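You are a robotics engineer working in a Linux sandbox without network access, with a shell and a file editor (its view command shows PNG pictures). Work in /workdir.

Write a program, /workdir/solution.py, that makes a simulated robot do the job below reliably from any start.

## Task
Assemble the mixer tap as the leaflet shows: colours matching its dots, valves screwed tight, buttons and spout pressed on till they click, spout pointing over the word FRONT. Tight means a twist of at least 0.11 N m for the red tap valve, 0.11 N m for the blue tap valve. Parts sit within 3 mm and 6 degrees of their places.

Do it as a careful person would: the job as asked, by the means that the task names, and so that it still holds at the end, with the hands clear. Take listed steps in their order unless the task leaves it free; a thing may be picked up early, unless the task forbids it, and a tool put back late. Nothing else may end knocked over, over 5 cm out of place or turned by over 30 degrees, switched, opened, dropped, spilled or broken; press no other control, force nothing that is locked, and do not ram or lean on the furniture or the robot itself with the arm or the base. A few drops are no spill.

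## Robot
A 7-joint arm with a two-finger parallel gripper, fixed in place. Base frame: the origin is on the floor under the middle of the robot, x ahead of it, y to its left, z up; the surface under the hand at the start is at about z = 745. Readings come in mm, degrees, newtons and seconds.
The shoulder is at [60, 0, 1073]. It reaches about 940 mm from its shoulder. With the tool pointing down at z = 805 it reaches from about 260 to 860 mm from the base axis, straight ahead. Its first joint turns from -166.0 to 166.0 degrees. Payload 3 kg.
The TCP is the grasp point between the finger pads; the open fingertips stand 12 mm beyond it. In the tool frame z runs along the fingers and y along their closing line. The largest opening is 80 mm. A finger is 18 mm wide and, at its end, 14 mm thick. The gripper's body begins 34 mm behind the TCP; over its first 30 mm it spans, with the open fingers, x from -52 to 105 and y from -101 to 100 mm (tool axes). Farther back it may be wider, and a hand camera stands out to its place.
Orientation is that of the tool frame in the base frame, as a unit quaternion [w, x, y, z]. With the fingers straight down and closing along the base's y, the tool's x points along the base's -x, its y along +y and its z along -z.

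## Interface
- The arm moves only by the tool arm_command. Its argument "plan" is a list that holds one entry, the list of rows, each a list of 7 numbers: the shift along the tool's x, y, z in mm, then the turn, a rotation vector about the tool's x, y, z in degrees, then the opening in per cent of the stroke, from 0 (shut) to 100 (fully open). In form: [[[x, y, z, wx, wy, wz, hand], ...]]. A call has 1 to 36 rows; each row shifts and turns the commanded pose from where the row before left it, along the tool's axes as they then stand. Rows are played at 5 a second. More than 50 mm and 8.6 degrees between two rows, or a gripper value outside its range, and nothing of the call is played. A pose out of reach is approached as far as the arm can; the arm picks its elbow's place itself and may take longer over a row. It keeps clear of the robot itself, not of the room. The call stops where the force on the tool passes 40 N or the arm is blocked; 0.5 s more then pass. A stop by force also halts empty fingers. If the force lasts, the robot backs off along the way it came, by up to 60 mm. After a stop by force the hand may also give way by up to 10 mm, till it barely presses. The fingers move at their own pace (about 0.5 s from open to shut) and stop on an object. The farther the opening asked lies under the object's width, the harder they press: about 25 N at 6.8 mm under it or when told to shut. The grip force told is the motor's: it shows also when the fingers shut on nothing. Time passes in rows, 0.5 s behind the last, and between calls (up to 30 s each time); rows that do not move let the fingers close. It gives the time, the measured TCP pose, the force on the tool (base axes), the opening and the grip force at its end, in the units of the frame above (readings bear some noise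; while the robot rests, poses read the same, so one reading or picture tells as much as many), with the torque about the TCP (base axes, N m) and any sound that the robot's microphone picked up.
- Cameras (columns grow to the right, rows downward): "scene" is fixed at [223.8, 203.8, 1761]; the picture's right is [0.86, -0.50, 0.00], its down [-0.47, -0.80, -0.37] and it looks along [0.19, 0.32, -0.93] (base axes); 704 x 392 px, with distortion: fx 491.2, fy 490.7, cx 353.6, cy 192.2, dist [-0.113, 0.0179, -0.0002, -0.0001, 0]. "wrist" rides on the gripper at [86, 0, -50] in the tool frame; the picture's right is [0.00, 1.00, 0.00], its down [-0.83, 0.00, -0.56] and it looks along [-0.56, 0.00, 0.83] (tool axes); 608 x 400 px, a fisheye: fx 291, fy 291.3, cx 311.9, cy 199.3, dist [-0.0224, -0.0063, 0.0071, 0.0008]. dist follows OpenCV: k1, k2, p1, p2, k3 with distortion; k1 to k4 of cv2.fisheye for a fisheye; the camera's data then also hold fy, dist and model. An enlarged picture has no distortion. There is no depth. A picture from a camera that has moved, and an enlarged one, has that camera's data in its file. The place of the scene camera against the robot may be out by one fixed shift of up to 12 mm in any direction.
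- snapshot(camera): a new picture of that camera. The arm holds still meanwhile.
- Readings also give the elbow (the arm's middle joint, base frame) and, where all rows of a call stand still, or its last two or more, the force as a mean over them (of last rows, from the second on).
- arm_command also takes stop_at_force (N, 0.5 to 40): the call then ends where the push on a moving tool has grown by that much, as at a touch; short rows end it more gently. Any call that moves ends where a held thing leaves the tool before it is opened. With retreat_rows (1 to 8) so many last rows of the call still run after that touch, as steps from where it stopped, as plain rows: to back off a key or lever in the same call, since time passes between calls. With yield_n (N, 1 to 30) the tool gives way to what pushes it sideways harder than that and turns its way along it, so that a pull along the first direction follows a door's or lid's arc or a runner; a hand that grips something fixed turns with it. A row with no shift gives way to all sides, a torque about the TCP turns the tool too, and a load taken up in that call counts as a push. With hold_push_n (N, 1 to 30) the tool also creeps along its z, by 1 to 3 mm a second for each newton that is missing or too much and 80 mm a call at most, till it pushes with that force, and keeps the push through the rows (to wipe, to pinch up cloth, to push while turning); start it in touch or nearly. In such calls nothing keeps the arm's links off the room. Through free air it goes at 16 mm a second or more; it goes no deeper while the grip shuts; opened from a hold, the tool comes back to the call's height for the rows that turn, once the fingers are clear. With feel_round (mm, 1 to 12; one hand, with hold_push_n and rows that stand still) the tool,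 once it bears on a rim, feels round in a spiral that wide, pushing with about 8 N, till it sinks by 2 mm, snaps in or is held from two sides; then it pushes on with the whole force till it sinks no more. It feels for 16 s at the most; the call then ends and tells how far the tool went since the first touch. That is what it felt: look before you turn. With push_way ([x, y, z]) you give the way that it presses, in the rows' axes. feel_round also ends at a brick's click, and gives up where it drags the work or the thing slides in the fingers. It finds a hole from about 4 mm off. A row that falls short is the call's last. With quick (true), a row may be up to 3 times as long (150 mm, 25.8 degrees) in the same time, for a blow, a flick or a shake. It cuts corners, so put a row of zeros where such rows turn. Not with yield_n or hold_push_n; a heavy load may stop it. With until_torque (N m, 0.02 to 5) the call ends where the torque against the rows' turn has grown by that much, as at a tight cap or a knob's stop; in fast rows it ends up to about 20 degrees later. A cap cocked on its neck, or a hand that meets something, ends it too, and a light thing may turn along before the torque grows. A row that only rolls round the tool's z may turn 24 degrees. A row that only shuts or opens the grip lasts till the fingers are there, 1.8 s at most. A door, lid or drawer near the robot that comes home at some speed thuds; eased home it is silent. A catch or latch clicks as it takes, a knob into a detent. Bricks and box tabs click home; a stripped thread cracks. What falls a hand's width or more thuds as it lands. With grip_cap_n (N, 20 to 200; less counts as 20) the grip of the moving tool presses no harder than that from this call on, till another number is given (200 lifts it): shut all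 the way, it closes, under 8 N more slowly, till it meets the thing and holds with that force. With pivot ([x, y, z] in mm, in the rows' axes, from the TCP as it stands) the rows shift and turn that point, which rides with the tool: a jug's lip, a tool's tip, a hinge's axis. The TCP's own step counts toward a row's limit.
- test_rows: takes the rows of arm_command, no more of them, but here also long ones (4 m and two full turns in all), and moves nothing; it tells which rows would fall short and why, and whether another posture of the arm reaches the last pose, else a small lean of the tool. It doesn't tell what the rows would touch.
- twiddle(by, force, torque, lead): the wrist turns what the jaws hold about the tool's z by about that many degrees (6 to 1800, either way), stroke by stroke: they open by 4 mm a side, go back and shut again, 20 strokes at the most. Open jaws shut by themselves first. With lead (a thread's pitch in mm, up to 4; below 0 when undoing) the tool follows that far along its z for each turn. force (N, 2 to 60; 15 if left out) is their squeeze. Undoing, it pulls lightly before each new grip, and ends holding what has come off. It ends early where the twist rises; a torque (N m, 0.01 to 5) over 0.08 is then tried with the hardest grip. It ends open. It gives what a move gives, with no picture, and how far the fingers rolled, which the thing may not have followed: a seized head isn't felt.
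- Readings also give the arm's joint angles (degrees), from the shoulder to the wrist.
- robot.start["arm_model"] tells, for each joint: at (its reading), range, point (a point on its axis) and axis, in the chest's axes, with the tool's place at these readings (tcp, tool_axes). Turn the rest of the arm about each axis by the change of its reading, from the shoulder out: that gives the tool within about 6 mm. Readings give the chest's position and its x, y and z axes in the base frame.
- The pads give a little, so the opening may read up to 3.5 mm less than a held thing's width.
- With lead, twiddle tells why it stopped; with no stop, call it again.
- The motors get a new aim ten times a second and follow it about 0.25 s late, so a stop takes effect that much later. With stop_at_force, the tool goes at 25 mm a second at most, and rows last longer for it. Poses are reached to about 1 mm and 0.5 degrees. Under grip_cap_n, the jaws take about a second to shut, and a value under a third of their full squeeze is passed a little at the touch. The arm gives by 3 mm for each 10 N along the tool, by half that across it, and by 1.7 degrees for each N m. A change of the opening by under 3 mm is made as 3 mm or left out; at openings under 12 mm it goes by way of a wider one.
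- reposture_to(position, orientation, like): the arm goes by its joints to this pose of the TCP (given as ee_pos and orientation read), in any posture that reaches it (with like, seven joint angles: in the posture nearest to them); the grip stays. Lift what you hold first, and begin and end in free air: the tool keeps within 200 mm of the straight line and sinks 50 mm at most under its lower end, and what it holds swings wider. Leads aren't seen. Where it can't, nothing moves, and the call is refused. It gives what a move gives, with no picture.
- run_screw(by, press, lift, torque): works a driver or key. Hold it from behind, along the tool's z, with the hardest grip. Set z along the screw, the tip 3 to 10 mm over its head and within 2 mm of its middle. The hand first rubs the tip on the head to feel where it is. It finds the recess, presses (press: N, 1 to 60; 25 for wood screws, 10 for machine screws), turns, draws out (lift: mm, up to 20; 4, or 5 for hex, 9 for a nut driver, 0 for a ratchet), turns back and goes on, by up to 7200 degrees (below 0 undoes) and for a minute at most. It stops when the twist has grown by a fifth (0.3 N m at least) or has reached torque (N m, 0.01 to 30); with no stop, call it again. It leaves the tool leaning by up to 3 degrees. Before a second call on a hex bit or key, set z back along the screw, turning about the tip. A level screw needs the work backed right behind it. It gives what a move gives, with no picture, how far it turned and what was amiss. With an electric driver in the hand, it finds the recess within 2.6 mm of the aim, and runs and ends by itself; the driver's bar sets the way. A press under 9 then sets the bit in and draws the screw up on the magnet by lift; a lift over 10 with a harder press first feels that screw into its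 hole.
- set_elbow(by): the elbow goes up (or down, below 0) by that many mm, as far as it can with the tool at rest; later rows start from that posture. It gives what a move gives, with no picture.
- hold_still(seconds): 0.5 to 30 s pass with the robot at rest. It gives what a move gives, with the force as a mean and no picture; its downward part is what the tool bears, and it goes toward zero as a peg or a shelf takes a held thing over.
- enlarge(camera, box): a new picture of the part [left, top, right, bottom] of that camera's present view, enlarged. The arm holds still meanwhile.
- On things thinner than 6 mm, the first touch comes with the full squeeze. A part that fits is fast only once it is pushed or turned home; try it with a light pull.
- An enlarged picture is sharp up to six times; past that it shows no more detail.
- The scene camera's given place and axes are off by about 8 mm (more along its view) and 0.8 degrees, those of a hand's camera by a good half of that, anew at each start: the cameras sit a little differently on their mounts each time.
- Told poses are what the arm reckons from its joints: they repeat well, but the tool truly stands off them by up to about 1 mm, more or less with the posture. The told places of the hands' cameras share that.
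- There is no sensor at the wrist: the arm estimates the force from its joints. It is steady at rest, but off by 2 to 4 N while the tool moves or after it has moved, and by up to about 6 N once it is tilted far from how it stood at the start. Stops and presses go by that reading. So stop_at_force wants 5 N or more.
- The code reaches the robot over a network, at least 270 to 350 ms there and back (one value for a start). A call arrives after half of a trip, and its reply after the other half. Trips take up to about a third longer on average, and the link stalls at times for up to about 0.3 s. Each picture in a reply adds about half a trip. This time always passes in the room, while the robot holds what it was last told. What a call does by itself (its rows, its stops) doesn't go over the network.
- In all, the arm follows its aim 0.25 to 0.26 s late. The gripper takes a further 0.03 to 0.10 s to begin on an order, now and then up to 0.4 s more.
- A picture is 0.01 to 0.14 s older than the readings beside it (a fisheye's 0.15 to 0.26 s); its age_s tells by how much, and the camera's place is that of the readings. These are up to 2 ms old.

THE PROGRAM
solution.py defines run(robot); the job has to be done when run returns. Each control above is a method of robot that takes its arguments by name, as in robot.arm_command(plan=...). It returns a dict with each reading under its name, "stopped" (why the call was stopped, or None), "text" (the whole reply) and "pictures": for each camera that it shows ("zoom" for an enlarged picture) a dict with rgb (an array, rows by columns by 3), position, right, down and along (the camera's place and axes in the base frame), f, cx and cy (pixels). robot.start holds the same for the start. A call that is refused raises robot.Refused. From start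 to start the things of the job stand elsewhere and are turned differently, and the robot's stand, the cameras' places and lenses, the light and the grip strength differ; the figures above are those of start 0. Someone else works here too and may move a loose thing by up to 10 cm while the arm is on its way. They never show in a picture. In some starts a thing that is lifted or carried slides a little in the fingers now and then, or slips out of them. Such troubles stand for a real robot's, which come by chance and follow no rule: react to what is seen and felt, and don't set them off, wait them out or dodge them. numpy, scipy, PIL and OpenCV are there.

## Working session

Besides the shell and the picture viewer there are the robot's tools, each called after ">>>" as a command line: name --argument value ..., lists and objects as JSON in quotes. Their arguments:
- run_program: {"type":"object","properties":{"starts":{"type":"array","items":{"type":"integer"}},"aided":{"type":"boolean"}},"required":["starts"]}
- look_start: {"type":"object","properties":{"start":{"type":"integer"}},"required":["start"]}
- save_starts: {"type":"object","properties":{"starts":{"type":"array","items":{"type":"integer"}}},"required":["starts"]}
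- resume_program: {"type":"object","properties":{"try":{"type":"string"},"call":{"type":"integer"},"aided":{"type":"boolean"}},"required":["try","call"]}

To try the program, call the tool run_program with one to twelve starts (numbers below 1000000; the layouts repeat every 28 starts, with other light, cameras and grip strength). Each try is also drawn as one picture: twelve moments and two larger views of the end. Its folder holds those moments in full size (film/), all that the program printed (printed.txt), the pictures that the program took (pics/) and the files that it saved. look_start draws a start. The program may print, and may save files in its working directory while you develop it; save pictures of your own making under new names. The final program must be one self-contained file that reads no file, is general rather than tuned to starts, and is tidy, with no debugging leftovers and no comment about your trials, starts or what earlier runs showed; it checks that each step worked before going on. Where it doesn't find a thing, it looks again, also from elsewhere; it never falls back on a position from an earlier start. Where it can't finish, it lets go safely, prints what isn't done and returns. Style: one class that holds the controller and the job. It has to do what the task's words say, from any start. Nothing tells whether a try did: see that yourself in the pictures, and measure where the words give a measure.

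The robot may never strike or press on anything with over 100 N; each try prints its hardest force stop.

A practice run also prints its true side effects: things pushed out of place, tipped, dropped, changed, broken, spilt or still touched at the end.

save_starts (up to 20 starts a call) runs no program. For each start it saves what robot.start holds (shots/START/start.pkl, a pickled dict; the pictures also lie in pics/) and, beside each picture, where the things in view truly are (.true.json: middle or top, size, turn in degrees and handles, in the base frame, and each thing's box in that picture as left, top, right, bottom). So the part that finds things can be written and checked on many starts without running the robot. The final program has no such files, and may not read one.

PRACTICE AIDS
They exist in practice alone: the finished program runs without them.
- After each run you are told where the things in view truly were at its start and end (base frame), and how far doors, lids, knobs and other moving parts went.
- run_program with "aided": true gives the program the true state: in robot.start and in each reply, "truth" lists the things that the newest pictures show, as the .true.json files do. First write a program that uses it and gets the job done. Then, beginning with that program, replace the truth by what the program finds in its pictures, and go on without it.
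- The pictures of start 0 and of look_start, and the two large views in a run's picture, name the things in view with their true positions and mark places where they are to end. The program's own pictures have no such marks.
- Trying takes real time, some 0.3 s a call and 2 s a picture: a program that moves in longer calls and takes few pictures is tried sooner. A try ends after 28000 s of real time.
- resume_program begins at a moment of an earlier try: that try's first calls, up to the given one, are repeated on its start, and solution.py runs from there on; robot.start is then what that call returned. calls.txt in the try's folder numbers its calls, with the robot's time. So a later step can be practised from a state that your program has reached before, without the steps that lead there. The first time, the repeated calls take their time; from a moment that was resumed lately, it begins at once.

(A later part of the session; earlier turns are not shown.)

View /workdir/pics/m1.png

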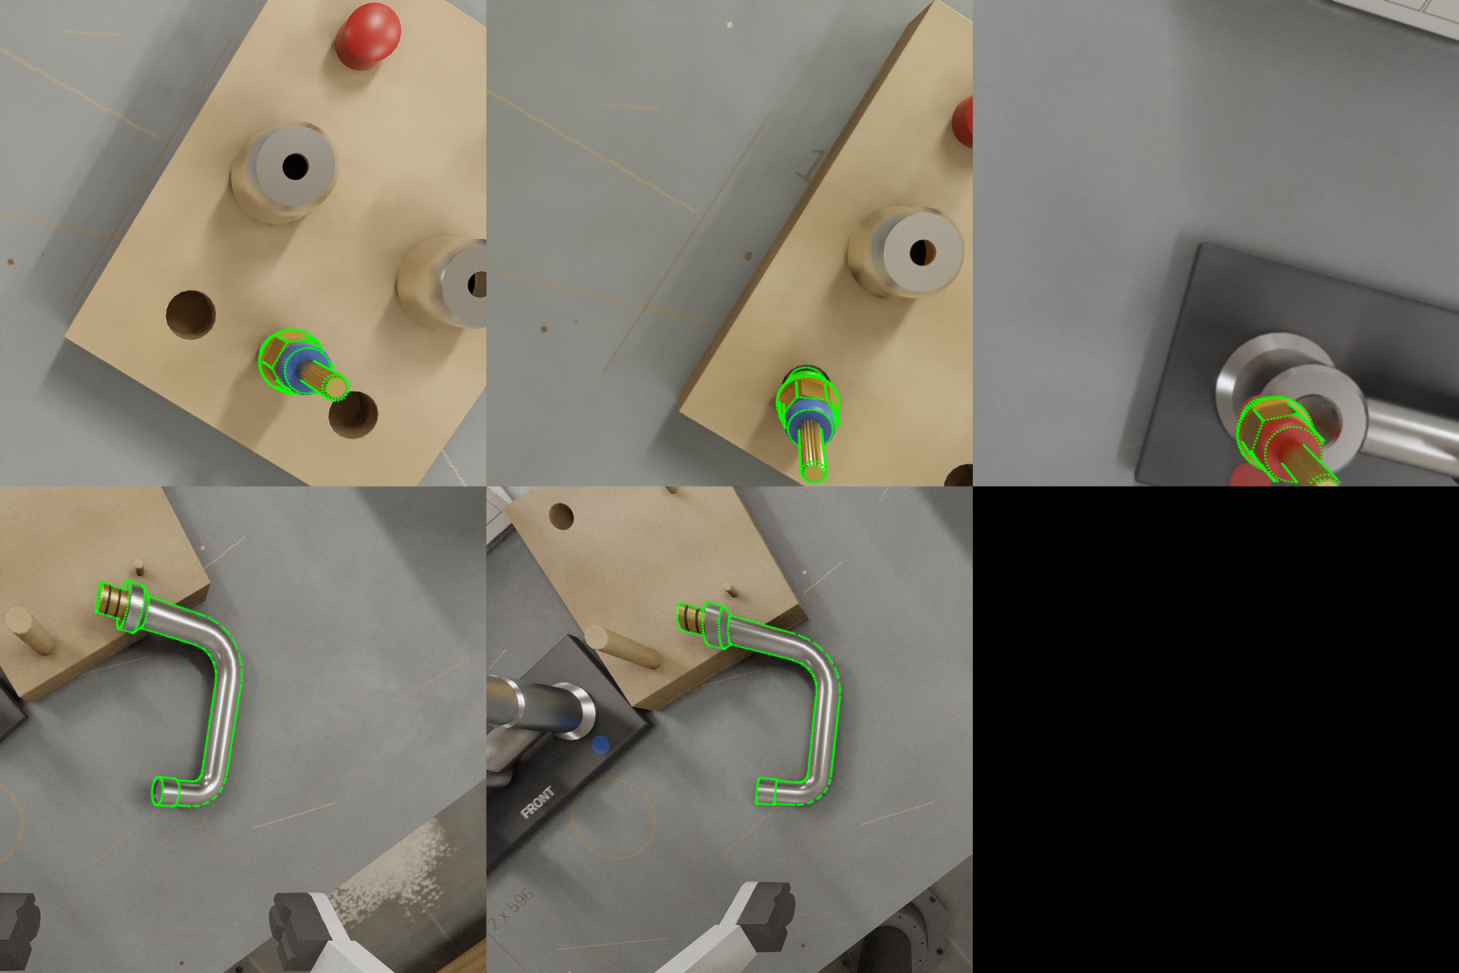

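```bash
cd /workdir && ls && wc -l src/*.py && cat mk.sh drop.sh && cat src/z_run.py src/z_dbg.py src/z_drop.py
```

```text
dev
drop.sh
lg.sh
mk.sh
mont.py
pics
runs
shots
show.sh
solution.py
src
start0
  172 src/a_geo.py
  166 src/b_models.py
  250 src/c_vision.py
  163 src/d_motion.py
  638 src/e_job.py
   26 src/fitm.py
   32 src/t.py
   14 src/t1.py
   23 src/t2.py
   19 src/t3.py
   16 src/t4.py
   17 src/t5.py
    9 src/t6.py
   27 src/y_debug.py
   20 src/z_dbg.py
   62 src/z_drop.py
   17 src/z_exp.py
    3 src/z_run.py
   45 src/z_stat.py
 1719 total
#!/bin/bash
cd /workdir/src; cat a_geo.py b_models.py c_vision.py d_motion.py e_job.py y_debug.py ${1:-z_run}.py > /workdir/solution.py; python3 -m pyflakes /workdir/solution.py 2>/dev/null; python3 -c "import ast;ast.parse(open('/workdir/solution.py').read())"
#!/bin/bash
cd /workdir; ./mk.sh z_drop; python3 - "$1" <<'P'
import sys
s=open('/workdir/solution.py').read().replace("SCENES = SCENARIO","SCENES = "+sys.argv[1]); open('/workdir/solution.py','w').write(s)
P

def run(robot):
    MixerTapJob(robot).run()


class Spy:
    def __init__(self, robot):
        self.inner, self.start, self.Refused, self.truth = robot, robot.start, robot.Refused, None

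    def __getattr__(self, name):
        def call(**k):
            r = getattr(self.inner, name)(**k)
            if r.get("pictures") and "truth" in r:
                self.truth = r["truth"]
            for line in r.get("text", "").splitlines():
                if line.startswith("heard") or (line.startswith("stopped") and "as much as was asked" not in line):
                    print("       !!", r.get("t"), name, line, r.get("ee_pos"), r.get("force"), r.get("opening"), file=open("log.txt", "a"))
            return r
        return call


def run(robot):
    MixerTapJob(Spy(robot)).run()


SCENES = SCENARIO


class Spy:
    def __init__(self, robot):
        import zlib
        self.inner, self.start, self.Refused, self.truth = robot, robot.start, robot.Refused, None
        self.rng = np.random.default_rng(zlib.crc32(np.ascontiguousarray(robot.start["pictures"]["wrist"]["rgb"]).tobytes()))
        self.armed = False

    def __getattr__(self, name):
        def call(**k):
            job = self.job
            if name == "arm_command" and self.armed and job.held and len(k) == 1 and len(k["plan"][0]) > 7:
                self.armed = False
                rows = k["plan"][0]
                cut = int(self.rng.integers(0, len(rows)))
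                wide = min(100.0, (job.held.width + 12) / 0.8)
                r = self.inner.arm_command(plan=[rows[:cut] + [q[:6] + [wide] for q in rows[cut:cut + 2]]])
                r = self.inner.arm_command(plan=[[[0.0] * 7]])
                r["stopped"] = "the held thing left the tool"
                job.log("DROP", job.held.part.name, cut, len(rows), r["ee_pos"])
                return r
            r = getattr(self.inner, name)(**k)
            if r.get("pictures") and "truth" in r:
                self.truth = r["truth"]
            for line in r.get("text", "").splitlines():
                if line.startswith(("heard", "out of reach")) or (line.startswith("stopped") and "as much as was asked" not in line):
                    print("       !!", r.get("t"), name, line[:130], r.get("ee_pos"), r.get("force"), r.get("opening"), file=open("log.txt", "a"))
            return r
        return call


def run(robot):
    spy = Spy(robot)
    job = spy.job = MixerTapJob(spy)
    only, chance, times = SCENES[int(spy.rng.integers(len(SCENES)))]
    job.log("SCENARIO", only, chance, times)
    fit = job.fit
    job.fit = lambda part: fit(part) if not only or part.kind in only else None
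    quota = {p.name: times * (spy.rng.random() < chance) for p in job.parts}
    mount, spots = job.mount, job.new_spots

    def mount_and_drop():
        part = job.held.part
        if quota[part.name] > 0 and part.on_tap is None:
            quota[part.name] -= 1
            spy.armed = True
        try:
            mount()
        finally:
            spy.armed = False

    def spots_and_truth(part, *a):
        found = spots(part, *a)
        job.log("truth", [(t["centre"], t["yaw"], t["tilt"]) for t in spy.truth or [] if t["name"].endswith(part.kind)])
        return found

    job.mount, job.new_spots = mount_and_drop, spots_and_truth
    job.run()
```

```bash
cd /workdir && cat src/e_job.py
```

```text
    # ---------------------------------------------------------------- finding

    def bodies_in(self, shot):
        """Fits the tap to each pair of a red and a blue dot; gives (pose, score) pairs, the best first."""
        found = []
        reds, blues = ([p.at for p in self.patches(shot, c, TABLE + 12, 6, 36)] for c in ("red", "blue"))
        for red in reds:
            for blue in blues:
                if abs(length(red - blue) - 180) < 15:
                    axes = turn((heading(red - blue) - 90) * UP)
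                    pose = frame((red + blue) / 2 + axes @ [41, 0, -12], axes)
                    found.append(self.match(shot, self.tap, pose, ways_of(8, 8, 8, 0, 0, 3)))
        self.log("body", [(p[:3, 3], s) for p, s in found])
        return sorted(found, key=lambda pair: -pair[1])

    def find_body(self):
        first = np.clip(self.bearing(self.tool[:3, 3]), -50, 50)
        bearings = sorted((b for b in first + np.arange(-140, 141, 35) if abs(b) < 90),
                          key=lambda b: abs(b - first) + abs(b) / 4)
        for bearing in bearings + [b - 17 for b in bearings]:
            shot = self.overview(bearing)
            typical = np.median(shot.rgb[60:260, 150:450], axis=(0, 1))
            self.white = np.float32(typical / typical.mean())
            for pose, score in self.bodies_in(shot)[:2]:
                if score > 0.3 and self.calibrate(raised(pose, TABLE - pose[2, 3])):
                    self.outlook = self.bearing(self.body[:3, 3])
                    return
        raise Trouble("the tap body was not found")

    def calibrate(self, body):
        """Measures the body and the camera's true place from several sides; False if it is not there."""
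        ahead, pairs = heading(body[:3, 0]), []
        self.jaws = 70.0
        for side, yaw, back, height in ((1, 180, 30, 190), (1, 270, 0, 90), (1, 0, 0, 90),
                                        (0, 0, 54, 130), (-1, 0, 40, 190), (-1, 0, 0, 90)):
            top = put(body, [0, side * 90, 62])
            axes = pointing(ahead + yaw)
            if self.move(frame(top + height * UP - back * axes[:, 0], axes)):
                return False
            if not pairs:
                shot = self.close_up(self.tool[:3, 3], 56)
                fingers = Record(**vars(shot.fingers))
                pose, score = self.match(shot, fingers, shot.hand, ways_of(11, 11, 11))
                self.log("fingers", score, self.show(shot, fingers, pose))
                self.camera_fix[:3] += (shot.hand - pose)[:3, 3] @ shot.told[:3, :3]
                pairs.append([shot, fingers, shot.hand])
            shot = self.close_up(top - 18 * UP, 62 if side else 115)
            span = 14 if len(pairs) == 1 else 6
            pose, score = self.match(shot, BODY, body, ways_of(span, span, 3, 0, 0, 1.5))
            self.log("view", pose[:3, 3], score, self.show(shot, BODY, pose))
            if score > 0.3:
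                pairs.append([shot, BODY, pose])
                body = frame([*pose[:2, 3], TABLE], body[:3, :3])
            elif len(pairs) == 1:
                return False
        if len(pairs) < 5:
            return False
        for window in (0.8, 0.8, 0.5, 0.4):
            lines = [self.trace(shot, thing, pose, window) for shot, thing, pose in pairs]

            def poses(x):
                moved = shifted(body, np.r_[x[6:9], 0, 0, x[9]])
                return [moved if thing is BODY else pose for _, thing, pose in pairs]

            def misfits(x):
                return np.concatenate([self.misfit(pair[0], line, pose, x[:6])
                                       for pair, line, pose in zip(pairs, lines, poses(x))] + [0.02 * x])

            fit = least_squares(misfits, np.r_[self.camera_fix, 0, 0, 0, 0], loss="soft_l1", f_scale=0.3)
            self.camera_fix = fit.x[:6]
            for pair, pose in zip(pairs, poses(fit.x)):
                pair[2] = pose
            body = pairs[-1][2]
        self.body, self.ahead = body, heading(body[:3, 0])
        self.log("calibrated", self.camera_fix, body[:3, 3], self.ahead, fit.fun.std())
        return True

    def seat_of(self, part):
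        return self.body @ frame([0, part.side * 90, part.seat])

    def take_stock(self, aside=0):
        """Looks over the table: follows the tap if it has moved, and finds the wooden holders."""
        shot = self.overview(self.outlook + aside)
        ways = ways_of(5, 5, 0, 0, 0, 2)
        pose, score = self.match(shot, self.tap, self.body, ways)
        for other, _ in self.bodies_in(shot)[:2] if score < 0.4 else []:
            pose, score = max((pose, score), self.match(
                shot, self.tap, raised(other, self.body[2, 3] - other[2, 3]), ways), key=lambda pair: pair[1])
        self.log("stock", (pose - self.body)[:3, 3], heading(pose[:3, 0]) - self.ahead, score, self.show(shot, self.tap, pose))
        if score > 0.3 and length(put(pose, BODY.hull) - put(self.body, BODY.hull)).max() > 5:
            self.body, self.ahead = pose, heading(pose[:3, 0])
        level = self.body[2, 3] + BOARD
        spots = [p.at for c in ("red", "blue") for p in self.patches(shot, c, level + 10, 4, 50)]
        self.boards = [b for b in self.patches(shot, "wood", level, 90, 300) if length(b.at - SHOULDER) < 1050]
        for board in self.boards:
            board.coloured = sum(length(board.at - spot) < 110 for spot in spots)
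        self.log("boards", [(b.at, int(b.coloured)) for b in self.boards])
        return shot

    def follow_tap(self, shots, cover):
        """Corrects the tap's place from close pictures; False if it does not show near that place."""
        start = self.search(shots, self.tap, self.body, ways_of(3, 3), cover)
        pose, score = self.settle(shots, self.tap, start, ways_of(3, 3), cover)
        self.log("target", (pose - self.body)[:3, 3], score, self.show(shots[0], self.tap, pose))
        if score > 0.28:
            self.body = pose
        return score > 0.28

    def survey(self, board, holder):
        """Looks at a board from above and notes where the parts of that holder stand on it."""
        for _ in range(3):
            shot = self.look_down(board.at, 155, self.chance.uniform(-25, 25))
            tops = self.patches(shot, "wood", board.at[2], 70, 300)
            if not tops:
                break
            before, top = board.at, min(tops, key=lambda t: length(t.at - board.at))
            board.at, board.hull = top.at, top.hull
            if length(board.at - before) < 35:
                break
        waiting = [p for p in self.parts if not p.done and p.holder == holder]
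        scans, options = {}, []
        for part in waiting:
            if id(part.model) not in scans:
                rest = frame(np.r_[-part.model.middle[:2], part.rest])
                scans[id(part.model)] = self.scan(shot, part.model, rest, [board.at], 105, part.period, 6)
                self.log("scan", part.name, [(p[:3, 3], s) for p, s in scans[id(part.model)][:3]],
                         [self.show(shot, part.model, p) for p, s in scans[id(part.model)][:1]])
            options += [(score, pose, part) for pose, score in scans[id(part.model)] if score > 0.3]
            part.pose, part.stray = None, False
        for _, pose, part in sorted(options, key=lambda option: -option[0]):
            if part.pose is None and not self.ruled_out(part, pose):
                part.pose = pose
                if part.kind == "spout":
                    self.post = put(pose, ring(7, (-135, 0, 47), count=8))
        return shot

    def ruled_out(self, part, pose):
        """Whether something else is known to stand there, or closer looks have twice found nothing there."""
        at = put(pose, part.model.middle)
        return (sum(length(at - miss) < 6 for miss in part.misses) > 1
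                or self.in_tap(part.model, pose)
                or any(length(at - put(p.pose, p.model.middle)) < 14
                       for p in self.parts if p is not part and p.pose is not None))

    def rests(self, part, pose):
        """Whether the part would lie on the table, or on something known, at that pose."""
        hull = put(pose, part.model.hull)
        gap = hull[:, 2].min() - self.body[2, 3]
        foot = hull[hull[:, 2] < hull[:, 2].min() + 3]
        return abs(gap) < 4 or 0 < gap < 70 and cKDTree(self.obstacles(part, hull[0])).query(foot)[0].min() < 7

    def look_on_holders(self, part, aside):
        """Looks for the part on the holders; these are sought afresh if a side to look from is given."""
        if aside is not None:
            self.take_stock(aside)
        for board in sorted(self.boards, key=lambda b: b.coloured, reverse=not part.holder)[:3]:
            shot = self.survey(board, part.holder)
            if part.pose is not None:
                return shot
        return None

    def look_on_tap(self, part, expected):
        """Looks from two sides for the part standing on the tap, at about the expected pose."""
        thing, shots = part.model, []
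        for yaw in self.chance.uniform(-15, 0) + np.array([0, -70]):
            goal = frame(put(expected, part.grip) + 58 * UP, pointing(self.ahead + yaw))
            if not shots and length((goal - self.tool)[:2, 3]) > 30:
                self.travel(goal)
            self.move(goal)
            shots.append(self.close_up(put(expected, np.array(part.grip) / 2), 24 + 0.45 * thing.size))
        before = self.body
        self.follow_tap(shots, [(thing, expected)])
        expected, cover = self.body @ inverse(before) @ expected, [(self.tap, self.body)]
        spin = {"valve": 30, "handle": 8, "spout": 4}.get(part.kind, 0)
        for tilt, drop in ((0, 7), (4, 16)):
            starts = [self.search([shot], thing, expected, ways_of(0.7, 0.7, drop, tilt, tilt, spin), cover)
                      for shot in shots]
            pose, score = max((self.settle(shots, thing, start, ways_of(1, 1, 2, 1, 1, min(spin, 2)), cover)
                               for start in (expected, *starts)), key=lambda pair: pair[1])
            off = inverse(self.seat_of(part)) @ pose
            self.log("seat", off[:3, 3], turn_of(off), score, self.show(shots[0], thing, pose), self.show(shots[1], thing, pose))
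            if score > 0.33 and off[2, 3] > -3:
                part.pose, part.stray, part.on_tap = pose, True, pose
                part.fixed |= part.kind == "valve" and off[2, 3] < 7.5 and angle(off[:3, 2], UP) < 3
                return shots[0]
        return None

    def look_around(self, part, spots, span):
        """Looks from two sides for the part, which may rest anyhow at about the height of one of the spots."""
        thing, middle = part.model, np.mean(spots, axis=0)
        field = span + 20 + 0.5 * thing.size + length(spots[0][:2] - middle[:2])
        shot = self.look_down(middle, field, self.chance.uniform(30, 60))
        found = [self.match(shot, thing, pose, self.leeway(thing, pose, 1.5, 10, 18, shot))
                 for tilt, spin in part.stances for pose, _ in self.scan(
                     shot, thing, stance(thing, tilt, spin), spots, span, 360 if tilt % 180 else part.period, 2)]
        found = sorted(((pose, score) for pose, score in found if score > 0.24 and not self.ruled_out(part, pose)),
                       key=lambda pair: -pair[1])[:6]
        self.log("around", spots[0], len(spots), [s for p, s in found], self.show(shot, thing, found[0][0] if found else frame(middle)))
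        if not found:
            return None
        other = self.look_down(middle, field, -90)
        found = [self.pin_down([shot, other], thing, pose) for pose, _ in found]
        for pose, score in sorted(found, key=lambda pair: -pair[1]):
            self.log("stray", pose[:3, 3], pose[:3, 2], score, self.rests(part, pose), self.ruled_out(part, pose), self.show(other, thing, pose))
            if score > 0.3 and self.rests(part, pose) and not self.ruled_out(part, pose):
                part.pose, part.stray = pose, True
                return other
        return None

    def perches(self, part, spot, eye):
        """The points on a line of sight to the table that lie just over the table or over something known."""
        points = [spot + (eye - spot) * rise / (eye - spot)[2] - 4 * UP for rise in (0, 24, 48, 72)]
        return [p for p in points if p is points[0] or (self.obstacles(part, p, 35)[:, 2] > p[2] - 17).any()]

    def new_spots(self, part, record, least):
        """Where the table has changed since that picture, the likeliest places for the part first."""
        shot = self.take_stock()
        lead = self.body[:3, 3] if part.lead is None else part.lead
        changes = sorted((change for change in self.changes(record, shot) if change[0] > least),
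                         key=lambda change: length(change[1] - lead) / 150 - np.log(change[0]))
        self.log("changes", [(100 * h, s[:2]) for h, s in changes[:8]])
        return [self.perches(part, spot, self.eye(shot)) for _, spot in changes[:6]]

    def looks(self, part):
        """The places to look for the part, the likeliest first, as (method, arguments...)."""
        near, lead = 22 + 0.3 * part.model.size, part.lead
        if part.on_tap is not None:
            yield self.look_on_tap, part.on_tap
        elif lead is not None and part.stray:
            yield self.look_around, self.perches(part, np.r_[lead[:2], TABLE + 8], lead + 500 * UP), near
        elif lead is None or any(length((board.at - lead)[:2]) < 100 for board in self.boards):
            yield self.look_on_holders, None
        for record, least, aside in ((-1, 0.06, 0), (-1, 0, 20), (0, 0.03, -20), (-1, 0, 10)):
            spots = self.new_spots(part, self.records[record], least)
            if part.on_tap is not None and aside:
                yield self.look_on_tap, raised(self.seat_of(part), 4)
            for perches in spots:
                yield self.look_around, perches, near
            yield self.look_on_holders, aside
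            if aside < 0:
                for x, y in product((20, -160, 170), (200, -200, 0, 400, -400)):
                    yield self.look_around, [put(self.body, [x, y, 12])], 110

    def find(self, part):
        """Finds the part; gives the picture in which it was seen."""
        for look, *arguments in self.looks(part):
            try:
                shot = look(part, *arguments)
                if shot and look != self.look_on_tap:
                    part.on_tap, part.fixed, part.fast = None, False, False
                    part.lead = put(part.pose, part.model.middle) if part.stray else None
                if shot:
                    return shot
            except Trouble as trouble:
                print(f"While looking for the {part.name}: {trouble}.")
        raise Trouble(f"the {part.name} was not found")

    # ---------------------------------------------------------------- taking

    def obstacles(self, part, near, radius=260):
        """Points that fill all that is known to stand near a place, but for the part itself."""
< truncated lines 263-348 >
..., :3])
        if self.move(raised(goal, 36), goal, pace=8, stop_at_force=14):
            if length((self.tool - goal)[:3, 3]) > 4 or not part.stray:
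                raise Trouble(f"the fingers met something beside the {part.name}")
            self.rise(2)
            tool = frame((self.tool - goal)[:3, 3]) @ tool
        width = self.set_jaws(0)
        self.log("width", width, "lean", angle(tool[:3, 2], -UP), "yaw", wrap(heading(tool[:3, 0]) - self.ahead))
        if width < 6 or abs(width - part.width) > 3.5 and angle(pose[:3, 2], UP) < 30:
            raise Trouble(f"the fingers missed the {part.name}")
        self.held = Record(part=part, pose=inverse(tool) @ pose, origin=pose, width=width)

    def slide_holder(self, distance):
        """Slides the holder toward the robot by the gripped spout."""
        before = self.tool[:3, 3]
        self.move(frame(before - distance * self.body[:3, 0], self.tool[:3, :3]), pace=8, stop_at_force=25)
        shift = (self.tool[:3, 3] - before) * [1, 1, 0]
        self.pulled -= shift @ self.body[:3, 0]
        board = min(self.boards, key=lambda b: length(b.at - before))
        board.at, board.hull, self.post = board.at + shift, board.hull + shift, self.post + shift
        self.held.origin = frame(shift) @ self.held.origin
        self.log("slid", shift, self.pulled)

    def pull_holder(self, shot):
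        """Draws the spout's holder nearer, until all that stands on it is within reach."""
        waiting = [p for p in self.parts if p.holder and not p.done and not p.stray and p.pose is not None]
        distance = next((d for d in range(15, 170, 5) if all(
            any(True for _ in self.grasps(p, frame((8 - d) * self.body[:3, 0]) @ p.pose)) for p in waiting)), None)
        if distance is None or not waiting or waiting[-1].kind != "spout":
            raise Trouble("the holder can't be drawn nearer")
        self.grip(waiting[-1], shot, (-95, 0, 103))
        self.slide_holder(distance)
        self.let_go()
        self.records[1:] = [self.take_stock()]

    def lift(self):
        """Lifts the gripped part out of its place; the holder is first pushed back if it was drawn nearer."""
        part = self.held.part
        if part.kind == "spout" and not part.stray and self.pulled > 3:
            self.slide_holder(-max((d for d in np.linspace(0, self.pulled, 20) if self.reachable(
                frame(d * self.body[:3, 0] + 30 * UP) @ self.tool)), default=0))
        up = self.held.origin[:3, 2] if angle(self.held.origin[:3, 2], UP) < 30 else UP
        if self.move(frame(26 * up) @ self.tool, pace=7, stop_at_force=12 if part.stray else 20):
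            part.fixed = part.on_tap is not None and part.kind in ("valve", "button", "spout")
            part.fast = part.fixed and part.kind != "valve"
            self.let_go()
            raise Trouble(f"the {part.name} did not come free")
        if part.stray and part.on_tap is None:
            self.feel_to(frame(self.way_out()) @ self.tool)

    def way_out(self):
        """The least shift that takes the held part out from under all that hangs over it."""
        part = self.held.part
        hull = put(self.tool @ self.held.pose, part.model.hull)
        obstacles = self.obstacles(part, hull[0])
        over = cKDTree(obstacles[obstacles[:, 2] > hull[:, 2].min(), :2])
        shifts = (turn(yaw * UP) @ X * far for far in range(0, 70, 8) for yaw in range(0, 360, 30))
        return next((shift for shift in shifts if over.query((hull + shift)[:, :2])[0].min() > 6
                     and self.clear(frame(shift) @ self.tool, self.held.width, obstacles)), 0 * UP)

    def let_go(self):
        self.held = None
        self.set_jaws(self.reading["opening"] + 16)
        self.move(self.tool @ frame(-55 * UP))

    def put_down(self, goal):
        self.travel(goal)
        self.feel_to(goal)
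        self.let_go()

    def lay_down(self):
        """Lays the held part in front of the tap, turned so that it is easier to stand up from there."""
        part, hold = self.held.part, self.held.pose
        spots = put(self.body, [(-150, y, 0) for y in (0, 60, -60, 120, -120)])
        spot = max(spots, key=lambda s: length((self.obstacles(part, s) - s)[:, :2]).min(initial=90))
        way, axes = self.bearing(spot) + SLANT, self.held.origin[:3, :3] @ hold[:3, :3].T
        if angle(self.held.origin[:3, 2], UP) < 30:
            axes = turn((self.bearing(spot) - self.bearing(self.held.origin[:3, 3])) * UP) @ axes
        elif angle(axes[:, 2], -UP) > 40 and not part.period:
            axes = pointing(way, -22)
        else:
            axes = turn((way - heading(-self.held.origin[:3, 2])) * UP) @ axes
        goal = frame(spot - axes @ put(hold, part.model.middle) * [1, 1, 0], axes)
        part.lead, part.stray, part.on_tap, part.pose = spot, True, None, None
        self.log("lay down", spot, angle(axes @ hold[:3, 2], UP))
        self.put_down(raised(goal, self.depth(goal)))

    # ---------------------------------------------------------------- fitting

    def camera_low(self):
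        """Whether the hand has to lean its camera down in order to hold the part upright."""
        return self.held.pose[0, 2] < -0.3

    def can_mount(self):
        return (angle(self.held.pose[:3, 2], -UP) < 55
                and (self.held.part.kind in ("valve", "spout") or not self.camera_low()))

    def holds_true(self):
        """Whether the hold is good for making the part fast; a valve has to turn about the tool's axis."""
        part, hold = self.held.part, self.held.pose
        return not self.camera_low() and (part.kind != "valve" or (
            angle(hold[:3, 2], -UP) < 2.5 and length(hold[:2, 3]) < 1.8 and hold[2, 3] < part.grip[2] + 6))

    def height(self):
        """How far the held part is above its seat."""
        return (self.measured() @ self.held.pose - self.seat_of(self.held.part))[2, 3]

    def carry_pose(self, height):
        """The tool pose that holds the part upright, that high above its seat."""
        part, hold = self.held.part, self.held.pose
        axes, seat = pointing(0), self.seat_of(part)[:3, 3]
        if angle(hold[:3, 2], -UP) > 1.5:
            axes = turn(swing(axes @ hold[:3, 2], UP)) @ axes
        if self.camera_low():
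            yaws = SLANT + 180 + np.array([0, 12, -12, 24, -24])
        elif part.kind in ("handle", "spout"):
            yaws = [-wrap(heading(axes @ hold[:3, 0]), part.period)]
        else:
            yaws = [0]
        turned = [turn((self.ahead + yaw) * UP) @ axes for yaw in yaws]
        poses = [frame(seat - axes @ hold[:3, 3], axes) for axes in turned]
        obstacles = self.obstacles(part, seat)
        return raised(next((pose for pose in poses if self.clear(
            raised(pose, part.halt), part.width + 16, obstacles)), poses[0]), height)

    def check_hold(self):
        """Measures where the part sits in the fingers; gives the picture."""
        part = self.held.part
        focus, span, sway = ((0, 0, 5), 105, 1) if part.kind == "spout" else (part.grip - 22 * UP, 50, 2)
        shot = self.close_up(put(self.tool @ self.held.pose, focus), span)
        expected = shot.hand @ self.held.pose
        pose, score = expected, 0.25
        for wide, slid in ((1, 0), (3, 4), (3, 16), (3, 28))[:4 if part.kind == "valve" else 2]:
            ways = ways_of(2 * wide, 1, 2.5 * wide, sway * wide, 2 * sway * wide, part.period and sway,
                           axes=shot.hand, pivot=(shot.hand - expected)[:3, 3])
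            pose, score = max((pose, score), self.match(shot, part.model, raised(expected, -slid), ways),
                              key=lambda pair: pair[1])
            if score > 0.48:
                break
        self.log("held", (inverse(shot.hand) @ pose)[:3, 3], "was", self.held.pose[:3, 3],
                 turn_of(inverse(expected) @ pose), score, self.show(shot, part.model, pose))
        self.held.pose = inverse(shot.hand) @ pose
        return shot

    def line_up(self):
        """Brings the held part over its seat and measures both in one picture."""
        part = self.held.part
        for _ in range(4):
            goal = self.carry_pose(part.rims[0] + 17)
            if length((goal - self.tool)[:2, 3]) > 15:
                self.travel(goal)
            if self.feel_to(goal):
                self.rise(12)
            shot = self.check_hold()
            if not self.camera_low() and not self.follow_tap([shot], [(part.model, shot.hand @ self.held.pose)]):
                self.take_stock()
            elif length(turn_of(inverse(self.tool) @ self.carry_pose(0))) < 2:
                return
        raise Trouble(f"the {part.name} could not be lined up")

    def approach(self, height, **options):
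        """Takes the held part's lower end over its seat and to that height, going by the measured pose."""
        part, now = self.held.part, self.measured() @ self.held.pose
        aside = self.seat_of(part)[:3, 3] - put(now, part.model.hull[:, 2].min() * UP)
        self.log("aside", aside[:2], self.height())
        return self.move(frame([*aside[:2], height - self.height()]) @ self.tool, **options)

    def lower(self):
        """Lowers the held part gently, feeling round if it bears on a rim; True if it slid on."""
        part = self.held.part
        self.approach(part.rims[0] + 9)
        unloaded = self.push()
        for height in (*np.add(part.rims, 2), part.halt):
            if self.approach(height, pace=2.5, stop_at_force=11):
                break
        for feel in (False, True, False):
            self.log("lower", self.height(), self.reading["force"])
            if self.height() < part.halt + 2.5:
                break
            if feel:
                self.play([self.tool] * 3, hold_push_n=8, feel_round=3, push_way=(-self.tool[2, :3]).tolist())
                self.tool = self.measured()
                self.log("felt", self.reading["stopped"], self.reading["text"].splitlines()[-3:])
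            elif self.push() < unloaded + 7:
                self.rise(part.halt - self.height(), pace=2.5, stop_at_force=11)
        return self.height() < part.halt + 4

    def press_home(self):
        """Presses on until the part snaps in, then takes the load off."""
        unloaded = self.push()
        for _ in range(18):
            if self.snapped or self.reading["force"][2] > unloaded + 28:
                break
            self.rise(-2)
            self.log("press", self.height(), self.reading["force"], self.snapped)
        self.rise((self.measured() - self.tool)[2, 3])
        return self.snapped

    def mount(self):
        """Puts the held part on the tap, and presses it home if it is one that clicks."""
        part = self.held.part
        for _ in range(4):
            self.line_up()
            self.snapped = False
            clicks = part.kind in ("button", "spout") and self.holds_true()
            if (self.lower() and (not clicks or self.press_home())
                    or self.rise(part.rims[0] + 17 - self.height(), pace=7, stop_at_force=12)):
                part.on_tap = self.measured() @ self.held.pose
                part.lead, part.fixed = part.on_tap[:3, 3], clicks and self.snapped
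                part.fast = part.fixed or part.kind in ("shroud", "handle")
                return
        raise Trouble(f"the {part.name} does not go on")

    def screw(self, part):
        """Screws the gripped valve tight; one that has gone tight too early is undone instead."""
        self.held = None
        for force in (20, 60, 60):
            undo = dict(by=-1200, lead=-2, force=60)
            stopped = self.note(self.robot.twiddle(**undo if part.fast else dict(
                by=1500, lead=2, force=force, torque=0.25)))
            self.tool = self.measured()
            self.log("twiddle", stopped, self.reading["ee_pos"], self.reading["fingers rolled"])
            if stopped:
                break
        part.fixed, part.fast = not part.fast, not part.fast and "torque asked" in (stopped or "")

    def in_place(self, part):
        """Whether the part, as last seen, sits fast in its place."""
        off = inverse(self.seat_of(part)) @ part.pose
        spin = wrap(heading(off[:3, 0]), part.period) if part.kind in ("handle", "spout") else 0
        askew = np.hypot(spin, angle(off[:3, 2], UP))
        clicked = part.fixed and part.kind != "valve"
        return part.fast and askew < 5 and length(off[:3, 3]) < (5 if clicked else 2.5)

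    def advance(self, part, shot):
        """Takes the found part as far toward its place as one grip allows."""
        if part.holder and not part.stray and self.grasp_for(part, part.pose) is None:
            return self.pull_holder(shot)
        self.grip(part, shot)
        if not part.fixed:
            self.lift()
            if not self.can_mount():
                return self.lay_down()
            self.mount()
        elif part.kind == "spout":
            self.move(self.carry_pose(self.height()), pace=3, stop_at_force=12)
        if part.kind == "valve" and self.holds_true():
            self.screw(part)
        return self.let_go()

    def recover(self):
        """Frees the hand; a loose part in it goes back on its holder, or on the table."""
        try:
            if self.held and not self.held.part.stray:
                self.put_down(self.held.origin @ inverse(self.held.pose))
            elif self.held and not self.held.part.fixed:
                self.lay_down()
        except (Trouble, self.robot.Refused) as trouble:
            print(f"While setting a part down: {trouble}.")
        if self.held or self.jaws == 0:
            self.let_go()

    def fit(self, part):
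        self.records[1:] = [self.take_stock()]
        for _ in range(14):
            shot = self.find(part)
            if self.in_place(part):
                spin = heading(part.pose[:3, 0]) - self.ahead if part.period else 0
                self.tap = joined(self.tap, part.model, frame([0, part.side * 90, part.seat], turn(spin * UP)))
                part.done, part.pose = True, None
                self.log("DONE", part.name)
                return
            try:
                self.advance(part, shot)
            except (Trouble, self.robot.Refused) as trouble:
                print(f"Trying again: {trouble}.")
                self.log("TROUBLE", trouble)
                self.recover()
        raise Trouble(f"the {part.name} could not be fitted")

    def run(self):
        try:
            self.find_body()
            for part in self.parts:
                self.fit(part)
        except (Trouble, self.robot.Refused) as trouble:
            print(f"Giving up: {trouble}.")
            self.recover()
        self.rise(max(0, TABLE + 290 - self.tool[2, 3]))
        left = [part.name for part in self.parts if not part.done]
        print("Not done: " + ", ".join(left) + "." if left else "The tap is assembled.")
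```

```bash
cd /workdir && sed -n 260,352p src/e_job.py; cat src/d_motion.py
```

```text
    def obstacles(self, part, near, radius=260):
        """Points that fill all that is known to stand near a place, but for the part itself."""
        points = np.concatenate([put(self.body, self.tap.hull), self.post, *(board.hull for board in self.boards),
                                 *(put(p.pose, p.model.hull) for p in self.parts
                                   if p is not part and p.pose is not None)])
        points = np.concatenate([put(self.body, BACKDROP)] + [points - drop * UP for drop in (0, 14, 28, 45, 70, 95)])
        return points[(points[:, 2] > TABLE) & (length((points - near)[:, :2]) < radius)]

    def clear(self, tool, opening, obstacles):
        """Whether the hand is clear of the table and of the obstacles at that pose."""
        boxes = hand_boxes(opening)
        if put(tool, corners(boxes))[:, 2].min() < self.body[2, 3] + 1:
            return False
        local = put(inverse(tool), obstacles)
        local = local[(local[:, 2] < 13) & (np.abs(local[:, :2]) < 108).all(1)]
        return not any(((local > low) & (local < high)).all(1).any() for low, high in boxes)

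    def upright_grasps(self, part, pose, grip):
        """The ways of gripping a part that stands, as (cost, place, tool axes)."""
        up, outward = pose[:3, 2], self.bearing(pose[:3, 3])
        own = heading(pose[:3, 0]) if part.period else outward
        wish = {"valve": outward - 70, "handle": outward - 70, "spout": own}.get(part.kind, outward)
        slope = turn(swing(UP, up) * (angle(up, UP) > 6))
        for yaw in own + np.arange(0, 360, min(part.period, 180) or 15):
            for lean in range(-30 if part.stray else 0, 46 if grip or part.stray or not part.holder else 1, 3):
                cost = max(lean, -2 * lean) * (3 if part.period else 1) + abs(wrap(yaw - wish)) / 8
                yield cost, put(pose, grip or part.grip) + abs(lean) / 14 * UP, slope @ pointing(yaw, lean)

    def fallen_grasps(self, part, pose):
        """The ways of gripping a part that does not stand; those that serve to stand it up cost least."""
        handy = self.bearing(pose[:3, 3]) + SLANT
        for rank, (place, along) in enumerate(part.holds):
            along = pose[:3, :3] @ along
            level = abs(along[2]) < 0.9
            for yaw in heading(along) + np.arange(0, 360, 180 if level else 20):
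                for lean, cant in product((49, 44, 38, 30, 20, 10, 0, -10, -20), (0, 15, -15, 30, -30)):
                    axes = turn(cant * along if level else 0 * UP) @ pointing(yaw, lean)
                    gain = angle(pose[:3, 2], UP) - angle(pose[:3, 2], -axes[:, 2])
                    cost = 49 - gain if gain > 35 and not rank else 100 + 20 * rank + abs(lean)
                    yield cost + abs(cant) + abs(wrap(yaw - handy)) / 30, put(pose, place), axes

    def grasps(self, part, pose, grip=None):
        """Tool poses within reach that grip the part, the handiest first, each at several heights."""
        stands = angle(pose[:3, 2], UP) < 30
        options = self.upright_grasps(part, pose, grip) if stands else self.fallen_grasps(part, pose)
        for _, place, axes in sorted(options, key=lambda option: option[0]):
            tool = frame(place, axes)
            if self.reachable(tool) and self.reachable(raised(tool, 55 if part.stray else 140)):
                yield [raised(tool, height) for height in (range(3) if stands else range(0, 9, 2))]

    def grasp_for(self, part, pose, grip=None):
        """The handiest grasp that is clear of all else, or None."""
        obstacles = self.obstacles(part, pose[:3, 3], 320)
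        if angle(pose[:3, 2], UP) > 30:
            obstacles = np.r_[obstacles, put(pose, part.model.hull)]
        for tools in self.grasps(part, pose, grip):
            tool = next((t for t in tools if self.clear(t, part.width + 14, obstacles)), None)
            if tool is not None and (not part.stray or self.can_go(tool)):
                return tool
        return None

    def grip(self, part, shot, grip=None):
        """Closes on the part after a second look from close by."""
        thing, pose = part.model, part.pose
        tool = self.grasp_for(part, pose, grip)
        if tool is None:
            raise Trouble(f"the hand can't get at the {part.name}")
        self.jaws = part.width + 14
        self.travel(raised(tool, 48))
        if self.feel_to(raised(tool, 48)):
            raise Trouble(f"something is in the way to the {part.name}")
        near = self.close_up(put(pose, thing.middle), 22 + 0.45 * thing.size)
        spin = part.period and min(4, 200 / thing.size)
        ways = self.leeway(thing, pose, 3, 4) if part.stray else ways_of(4, 4, 0, 0, 0, spin)
        again, score = self.match(near, thing, pose, ways)
        self.log("near", again[:3, 3] - pose[:3, 3], score, self.show(near, thing, again))
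        if score < 0.28 or length(again[:3, 3] - pose[:3, 3]) > 5:
            part.lead, part.stray = put(pose, thing.middle), True
            part.misses.append(part.lead)
            raise Trouble(f"the {part.name} is not where it was seen")
        ways = self.leeway(thing, pose, 1, 3) if part.stray else ways_of(1, 1, 1, 0, 0, spin)
        pose, score = max((self.settle([shot, near], thing, start, ways) for start in (pose, again)),
                          key=lambda pair: pair[1])
        self.log("both", pose[:3, 3], heading(pose[:3, 0]), pose[:3, 2], score)
        planned, tool = tool, self.grasp_for(part, pose, grip)
        if tool is None or length(turn_of(inverse(planned) @ tool)) > 8 or length((tool - planned)[:3, 3]) > 12:
            tool = frame(put(pose @ inverse(part.pose), planned[:3, 3]), planned[:3, :3])
        goal = frame(self.tool[:3, 3] + tool[:3, 3] - near.hand[:3, 3], tool[:3, :3])
        if self.move(raised(goal, 36), goal, pace=8, stop_at_force=14):
            if length((self.tool - goal)[:3, 3]) > 4 or not part.stray:
                raise Trouble(f"the fingers met something beside the {part.name}")
            self.rise(2)

    # ---------------------------------------------------------------- moving

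    def measured(self):
        axes = Rotation.from_quat(np.roll(self.reading["orientation"], -1)).as_matrix()
        return frame(self.reading["ee_pos"], axes)

    def note(self, reply):
        """Keeps the readings of a reply, listens for a snap and notices a lost part."""
        self.reading = {**self.reading, **reply}
        self.snapped |= any(word in line for line in reply["text"].splitlines()
                            if line.startswith("heard") for word in ("snap", "click"))
        if self.held and (self.reading["opening"] < self.held.width / 2 or "left the tool" in reply["text"]):
            self.lose()
        return reply["stopped"]

    def lose(self):
        """Notes where to look for the part that has slipped out."""
        self.tool = self.measured()
        part, here = self.held.part, self.tool[:3, 3]
        self.held = part.pose = None
        seat = self.seat_of(part)
        part.lead, part.stray = here, part.stray and here[2] < TABLE + 80
        part.on_tap = raised(seat, 5) if length((seat[:3, 3] - here)[:2]) < 60 else None
        raise Trouble(f"the {part.name} slipped out of the fingers")

    def rows(self, poses):
        steps = [inverse(a) @ b for a, b in zip([self.tool, *poses], poses)]
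        return [[*map(float, np.r_[s[:3, 3], turn_of(s)]), float(self.jaws / 0.8)] for s in steps]

    def play(self, poses, **options):
        """Takes the tool through the poses; gives the reason if it was stopped."""
        for first in range(0, len(poses), 36):
            chain = poses[first:first + 36]
            stopped = self.note(self.robot.arm_command(plan=[self.rows(chain)], **options))
            if "out of reach" in self.reading["text"]:
                stopped = stopped or "out of reach"
            self.tool = self.measured() if stopped else chain[-1]
            if stopped:
                return stopped
        return None

    @staticmethod
    def bearing(point):
        return heading(point - SHOULDER)

    def state(self, pose, roll=-45):
        """Place, tilt and yaw of a tool pose; the yaw is unwound to suit that angle of the last joint."""
        tilt, middle = swing(-UP, pose[:3, 2]), self.bearing(pose[:3, 3]) + 180 - roll
        return np.r_[pose[:3, 3], tilt, middle + wrap(heading(turn(-tilt) @ pose[:3, 0]) - middle)]

    def path(self, goals, pace=45.0):
        """Eases from goal to goal, turning the way round that keeps the last joint within its range."""
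        poses, a = [], self.state(self.tool, self.reading["joint angles"][6])
        for b in map(self.state, goals):
            if abs(wrap(b[6] - a[6])) < 10 and length(b[:2] - a[:2]) < 70:
                b[6] = a[6] + wrap(b[6] - a[6])
            rows = max(length(b[:3] - a[:3]) / pace, (length(b[3:6] - a[3:6]) + abs(b[6] - a[6])) / 8.2)
            weights = np.ones(int(rows) + 1) if rows < 1.5 else np.r_[0.3, 0.7, np.ones(int(rows) - 1), 0.7, 0.3]
            states = a + (b - a) * np.cumsum(weights / weights.sum())[:, None]
            poses += poses[-1:] + [frame(s[:3], turn(s[3:6]) @ pointing(s[6])) for s in states]
            a = b
        return poses

    def move(self, *goals, pace=45.0, **options):
        return self.play(self.path(goals, min(pace, 30) if self.held else pace), **options)

    def rise(self, height, **options):
        return self.move(raised(self.tool, height), **options)

    def feel_to(self, goal):
        """Goes slowly toward the goal; True if the tool met something."""
        return bool(self.move(goal, pace=8, stop_at_force=14))

    def depth(self, pose):
        """How far the hand and what it holds reach below the TCP at that pose."""
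        points = corners(hand_boxes(self.reading["opening"]))
        if self.held:
            points = np.r_[points, put(self.held.pose, self.held.part.model.hull)]
        return -(points @ pose[2, :3]).min()

    def level(self, goal):
        """The TCP's height at which it can go to the goal above all that stands on the table."""
        tallest = 185 if any(p.kind == "spout" and p.on_tap is not None for p in self.parts) else 140
        return TABLE + tallest + 20 + max(map(self.depth, self.path([self.tool, goal])))

    def aloft(self, pose, level):
        """The pose lifted to that level, and drawn toward the shoulder as far as the arm needs it."""
        pose = raised(pose, max(0, level - pose[2, 3]))
        inward = unit((SHOULDER - pose[:3, 3]) * [1, 1, 0])
        return next((p for p in (frame(d * inward) @ pose for d in range(0, 200, 4)) if self.spans(p)), pose)

    def route(self, goal):
        """The poses by which the tool goes to the goal, or to a safe level over it."""
        lifted, over = (self.aloft(pose, self.level(goal)) for pose in (self.tool, goal))
        return [lifted, over] if lifted[2, 3] > self.tool[2, 3] + 1 else [over]

    def travel(self, goal):
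        stopped = self.move(*self.route(goal))
        if stopped:
            raise Trouble(f"the arm was stopped on its way: {stopped}")

    def can_go(self, goal):
        """Asks the robot whether its joints allow the whole way to the goal."""
        poses = self.path([*self.route(goal), goal])
        reply = self.robot.test_rows(plan=[self.rows(poses[::-1][::len(poses) // 36 + 1][::-1])])
        self.log("test", reply["text"][:110])
        return "would fall short" not in reply

    def set_jaws(self, opening):
        self.jaws = float(np.clip(opening, 0, 80))
        self.play([self.tool])
        return self.reading["opening"]

    def push(self):
        """The upward force on the resting tool."""
        self.note(self.robot.hold_still(seconds=0.5))
        return self.reading["force"][2]

    @staticmethod
    def spans(pose):
        """Whether the wrist stays within the arm's length."""
        arm = pose[:3, 3] - 207 * pose[:3, 2] - SHOULDER
        along = arm @ pose[:3, 2]
        return np.hypot(along, np.sqrt(arm @ arm - along ** 2) - 88) < 708

    def reachable(self, pose):
        """Whether the arm is long enough and the last joint stays within its range."""
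        yaw = heading(turn(swing(pose[:3, 2], -UP)) @ pose[:3, 0])
        return self.spans(pose) and abs(wrap(yaw - self.bearing(pose[:3, 3]) - 45)) > 11

    def close_up(self, point, span):
        """An enlarged picture of all that lies within span of the point."""
        self.lens.told = self.tool @ MOUNT
        half = min(self.lens.f * np.arctan2(span, length(point - self.eye(self.lens))), self.lens.extent[1] / 2)
        middle = np.clip(self.project(self.lens, point), half, self.lens.extent - half)
        self.note(self.robot.enlarge(camera="wrist", box=[int(v) for v in (*(middle - half), *(middle + half))]))
        return self.develop(self.reading["pictures"]["zoom"])

    def look_down(self, point, span, aside=0.0):
        """An enlarged picture from above the point, or from so far to its left."""
        outward = self.bearing(point)
        eye = np.r_[point[:2], np.clip(point[2], TABLE + 16, TABLE + 40) + 265] + aside * turn(outward * UP) @ Y
        for lean in range(28, 72, 4):
            axes = pointing(outward + 180 * (length((point - SHOULDER)[:2]) < 500), lean)
            goal = frame(eye - axes @ MOUNT[:3, 3], axes)
            if self.reachable(goal):
                self.travel(goal)
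                return self.close_up(point, span)
        raise Trouble("a place to look at is out of reach")

    def overview(self, bearing):
        """A wide picture of the table in that direction, taken with the arm in its plain posture."""
        goal = frame(SHOULDER + turn(bearing * UP) @ [490, 0, 15], pointing(bearing + 180))
        self.jaws = 0.0 if self.held else 80.0
        self.move(self.aloft(self.tool, self.level(goal)), goal)
        if length((self.tool - goal)[:3, 3]) > 5 or np.abs(self.reading["joint angles"][2::2]).max() > 25:
            self.note(self.robot.reposture_to(
                position=goal[:3, 3].tolist(), like=[float(bearing), 10, 0, 110, 0, 60, 0],
                orientation=np.roll(Rotation.from_matrix(goal[:3, :3]).as_quat(), 1).tolist()))
            self.tool = self.measured()
        self.note(self.robot.snapshot(camera="wrist"))
        return self.develop(self.reading["pictures"]["wrist"])
```

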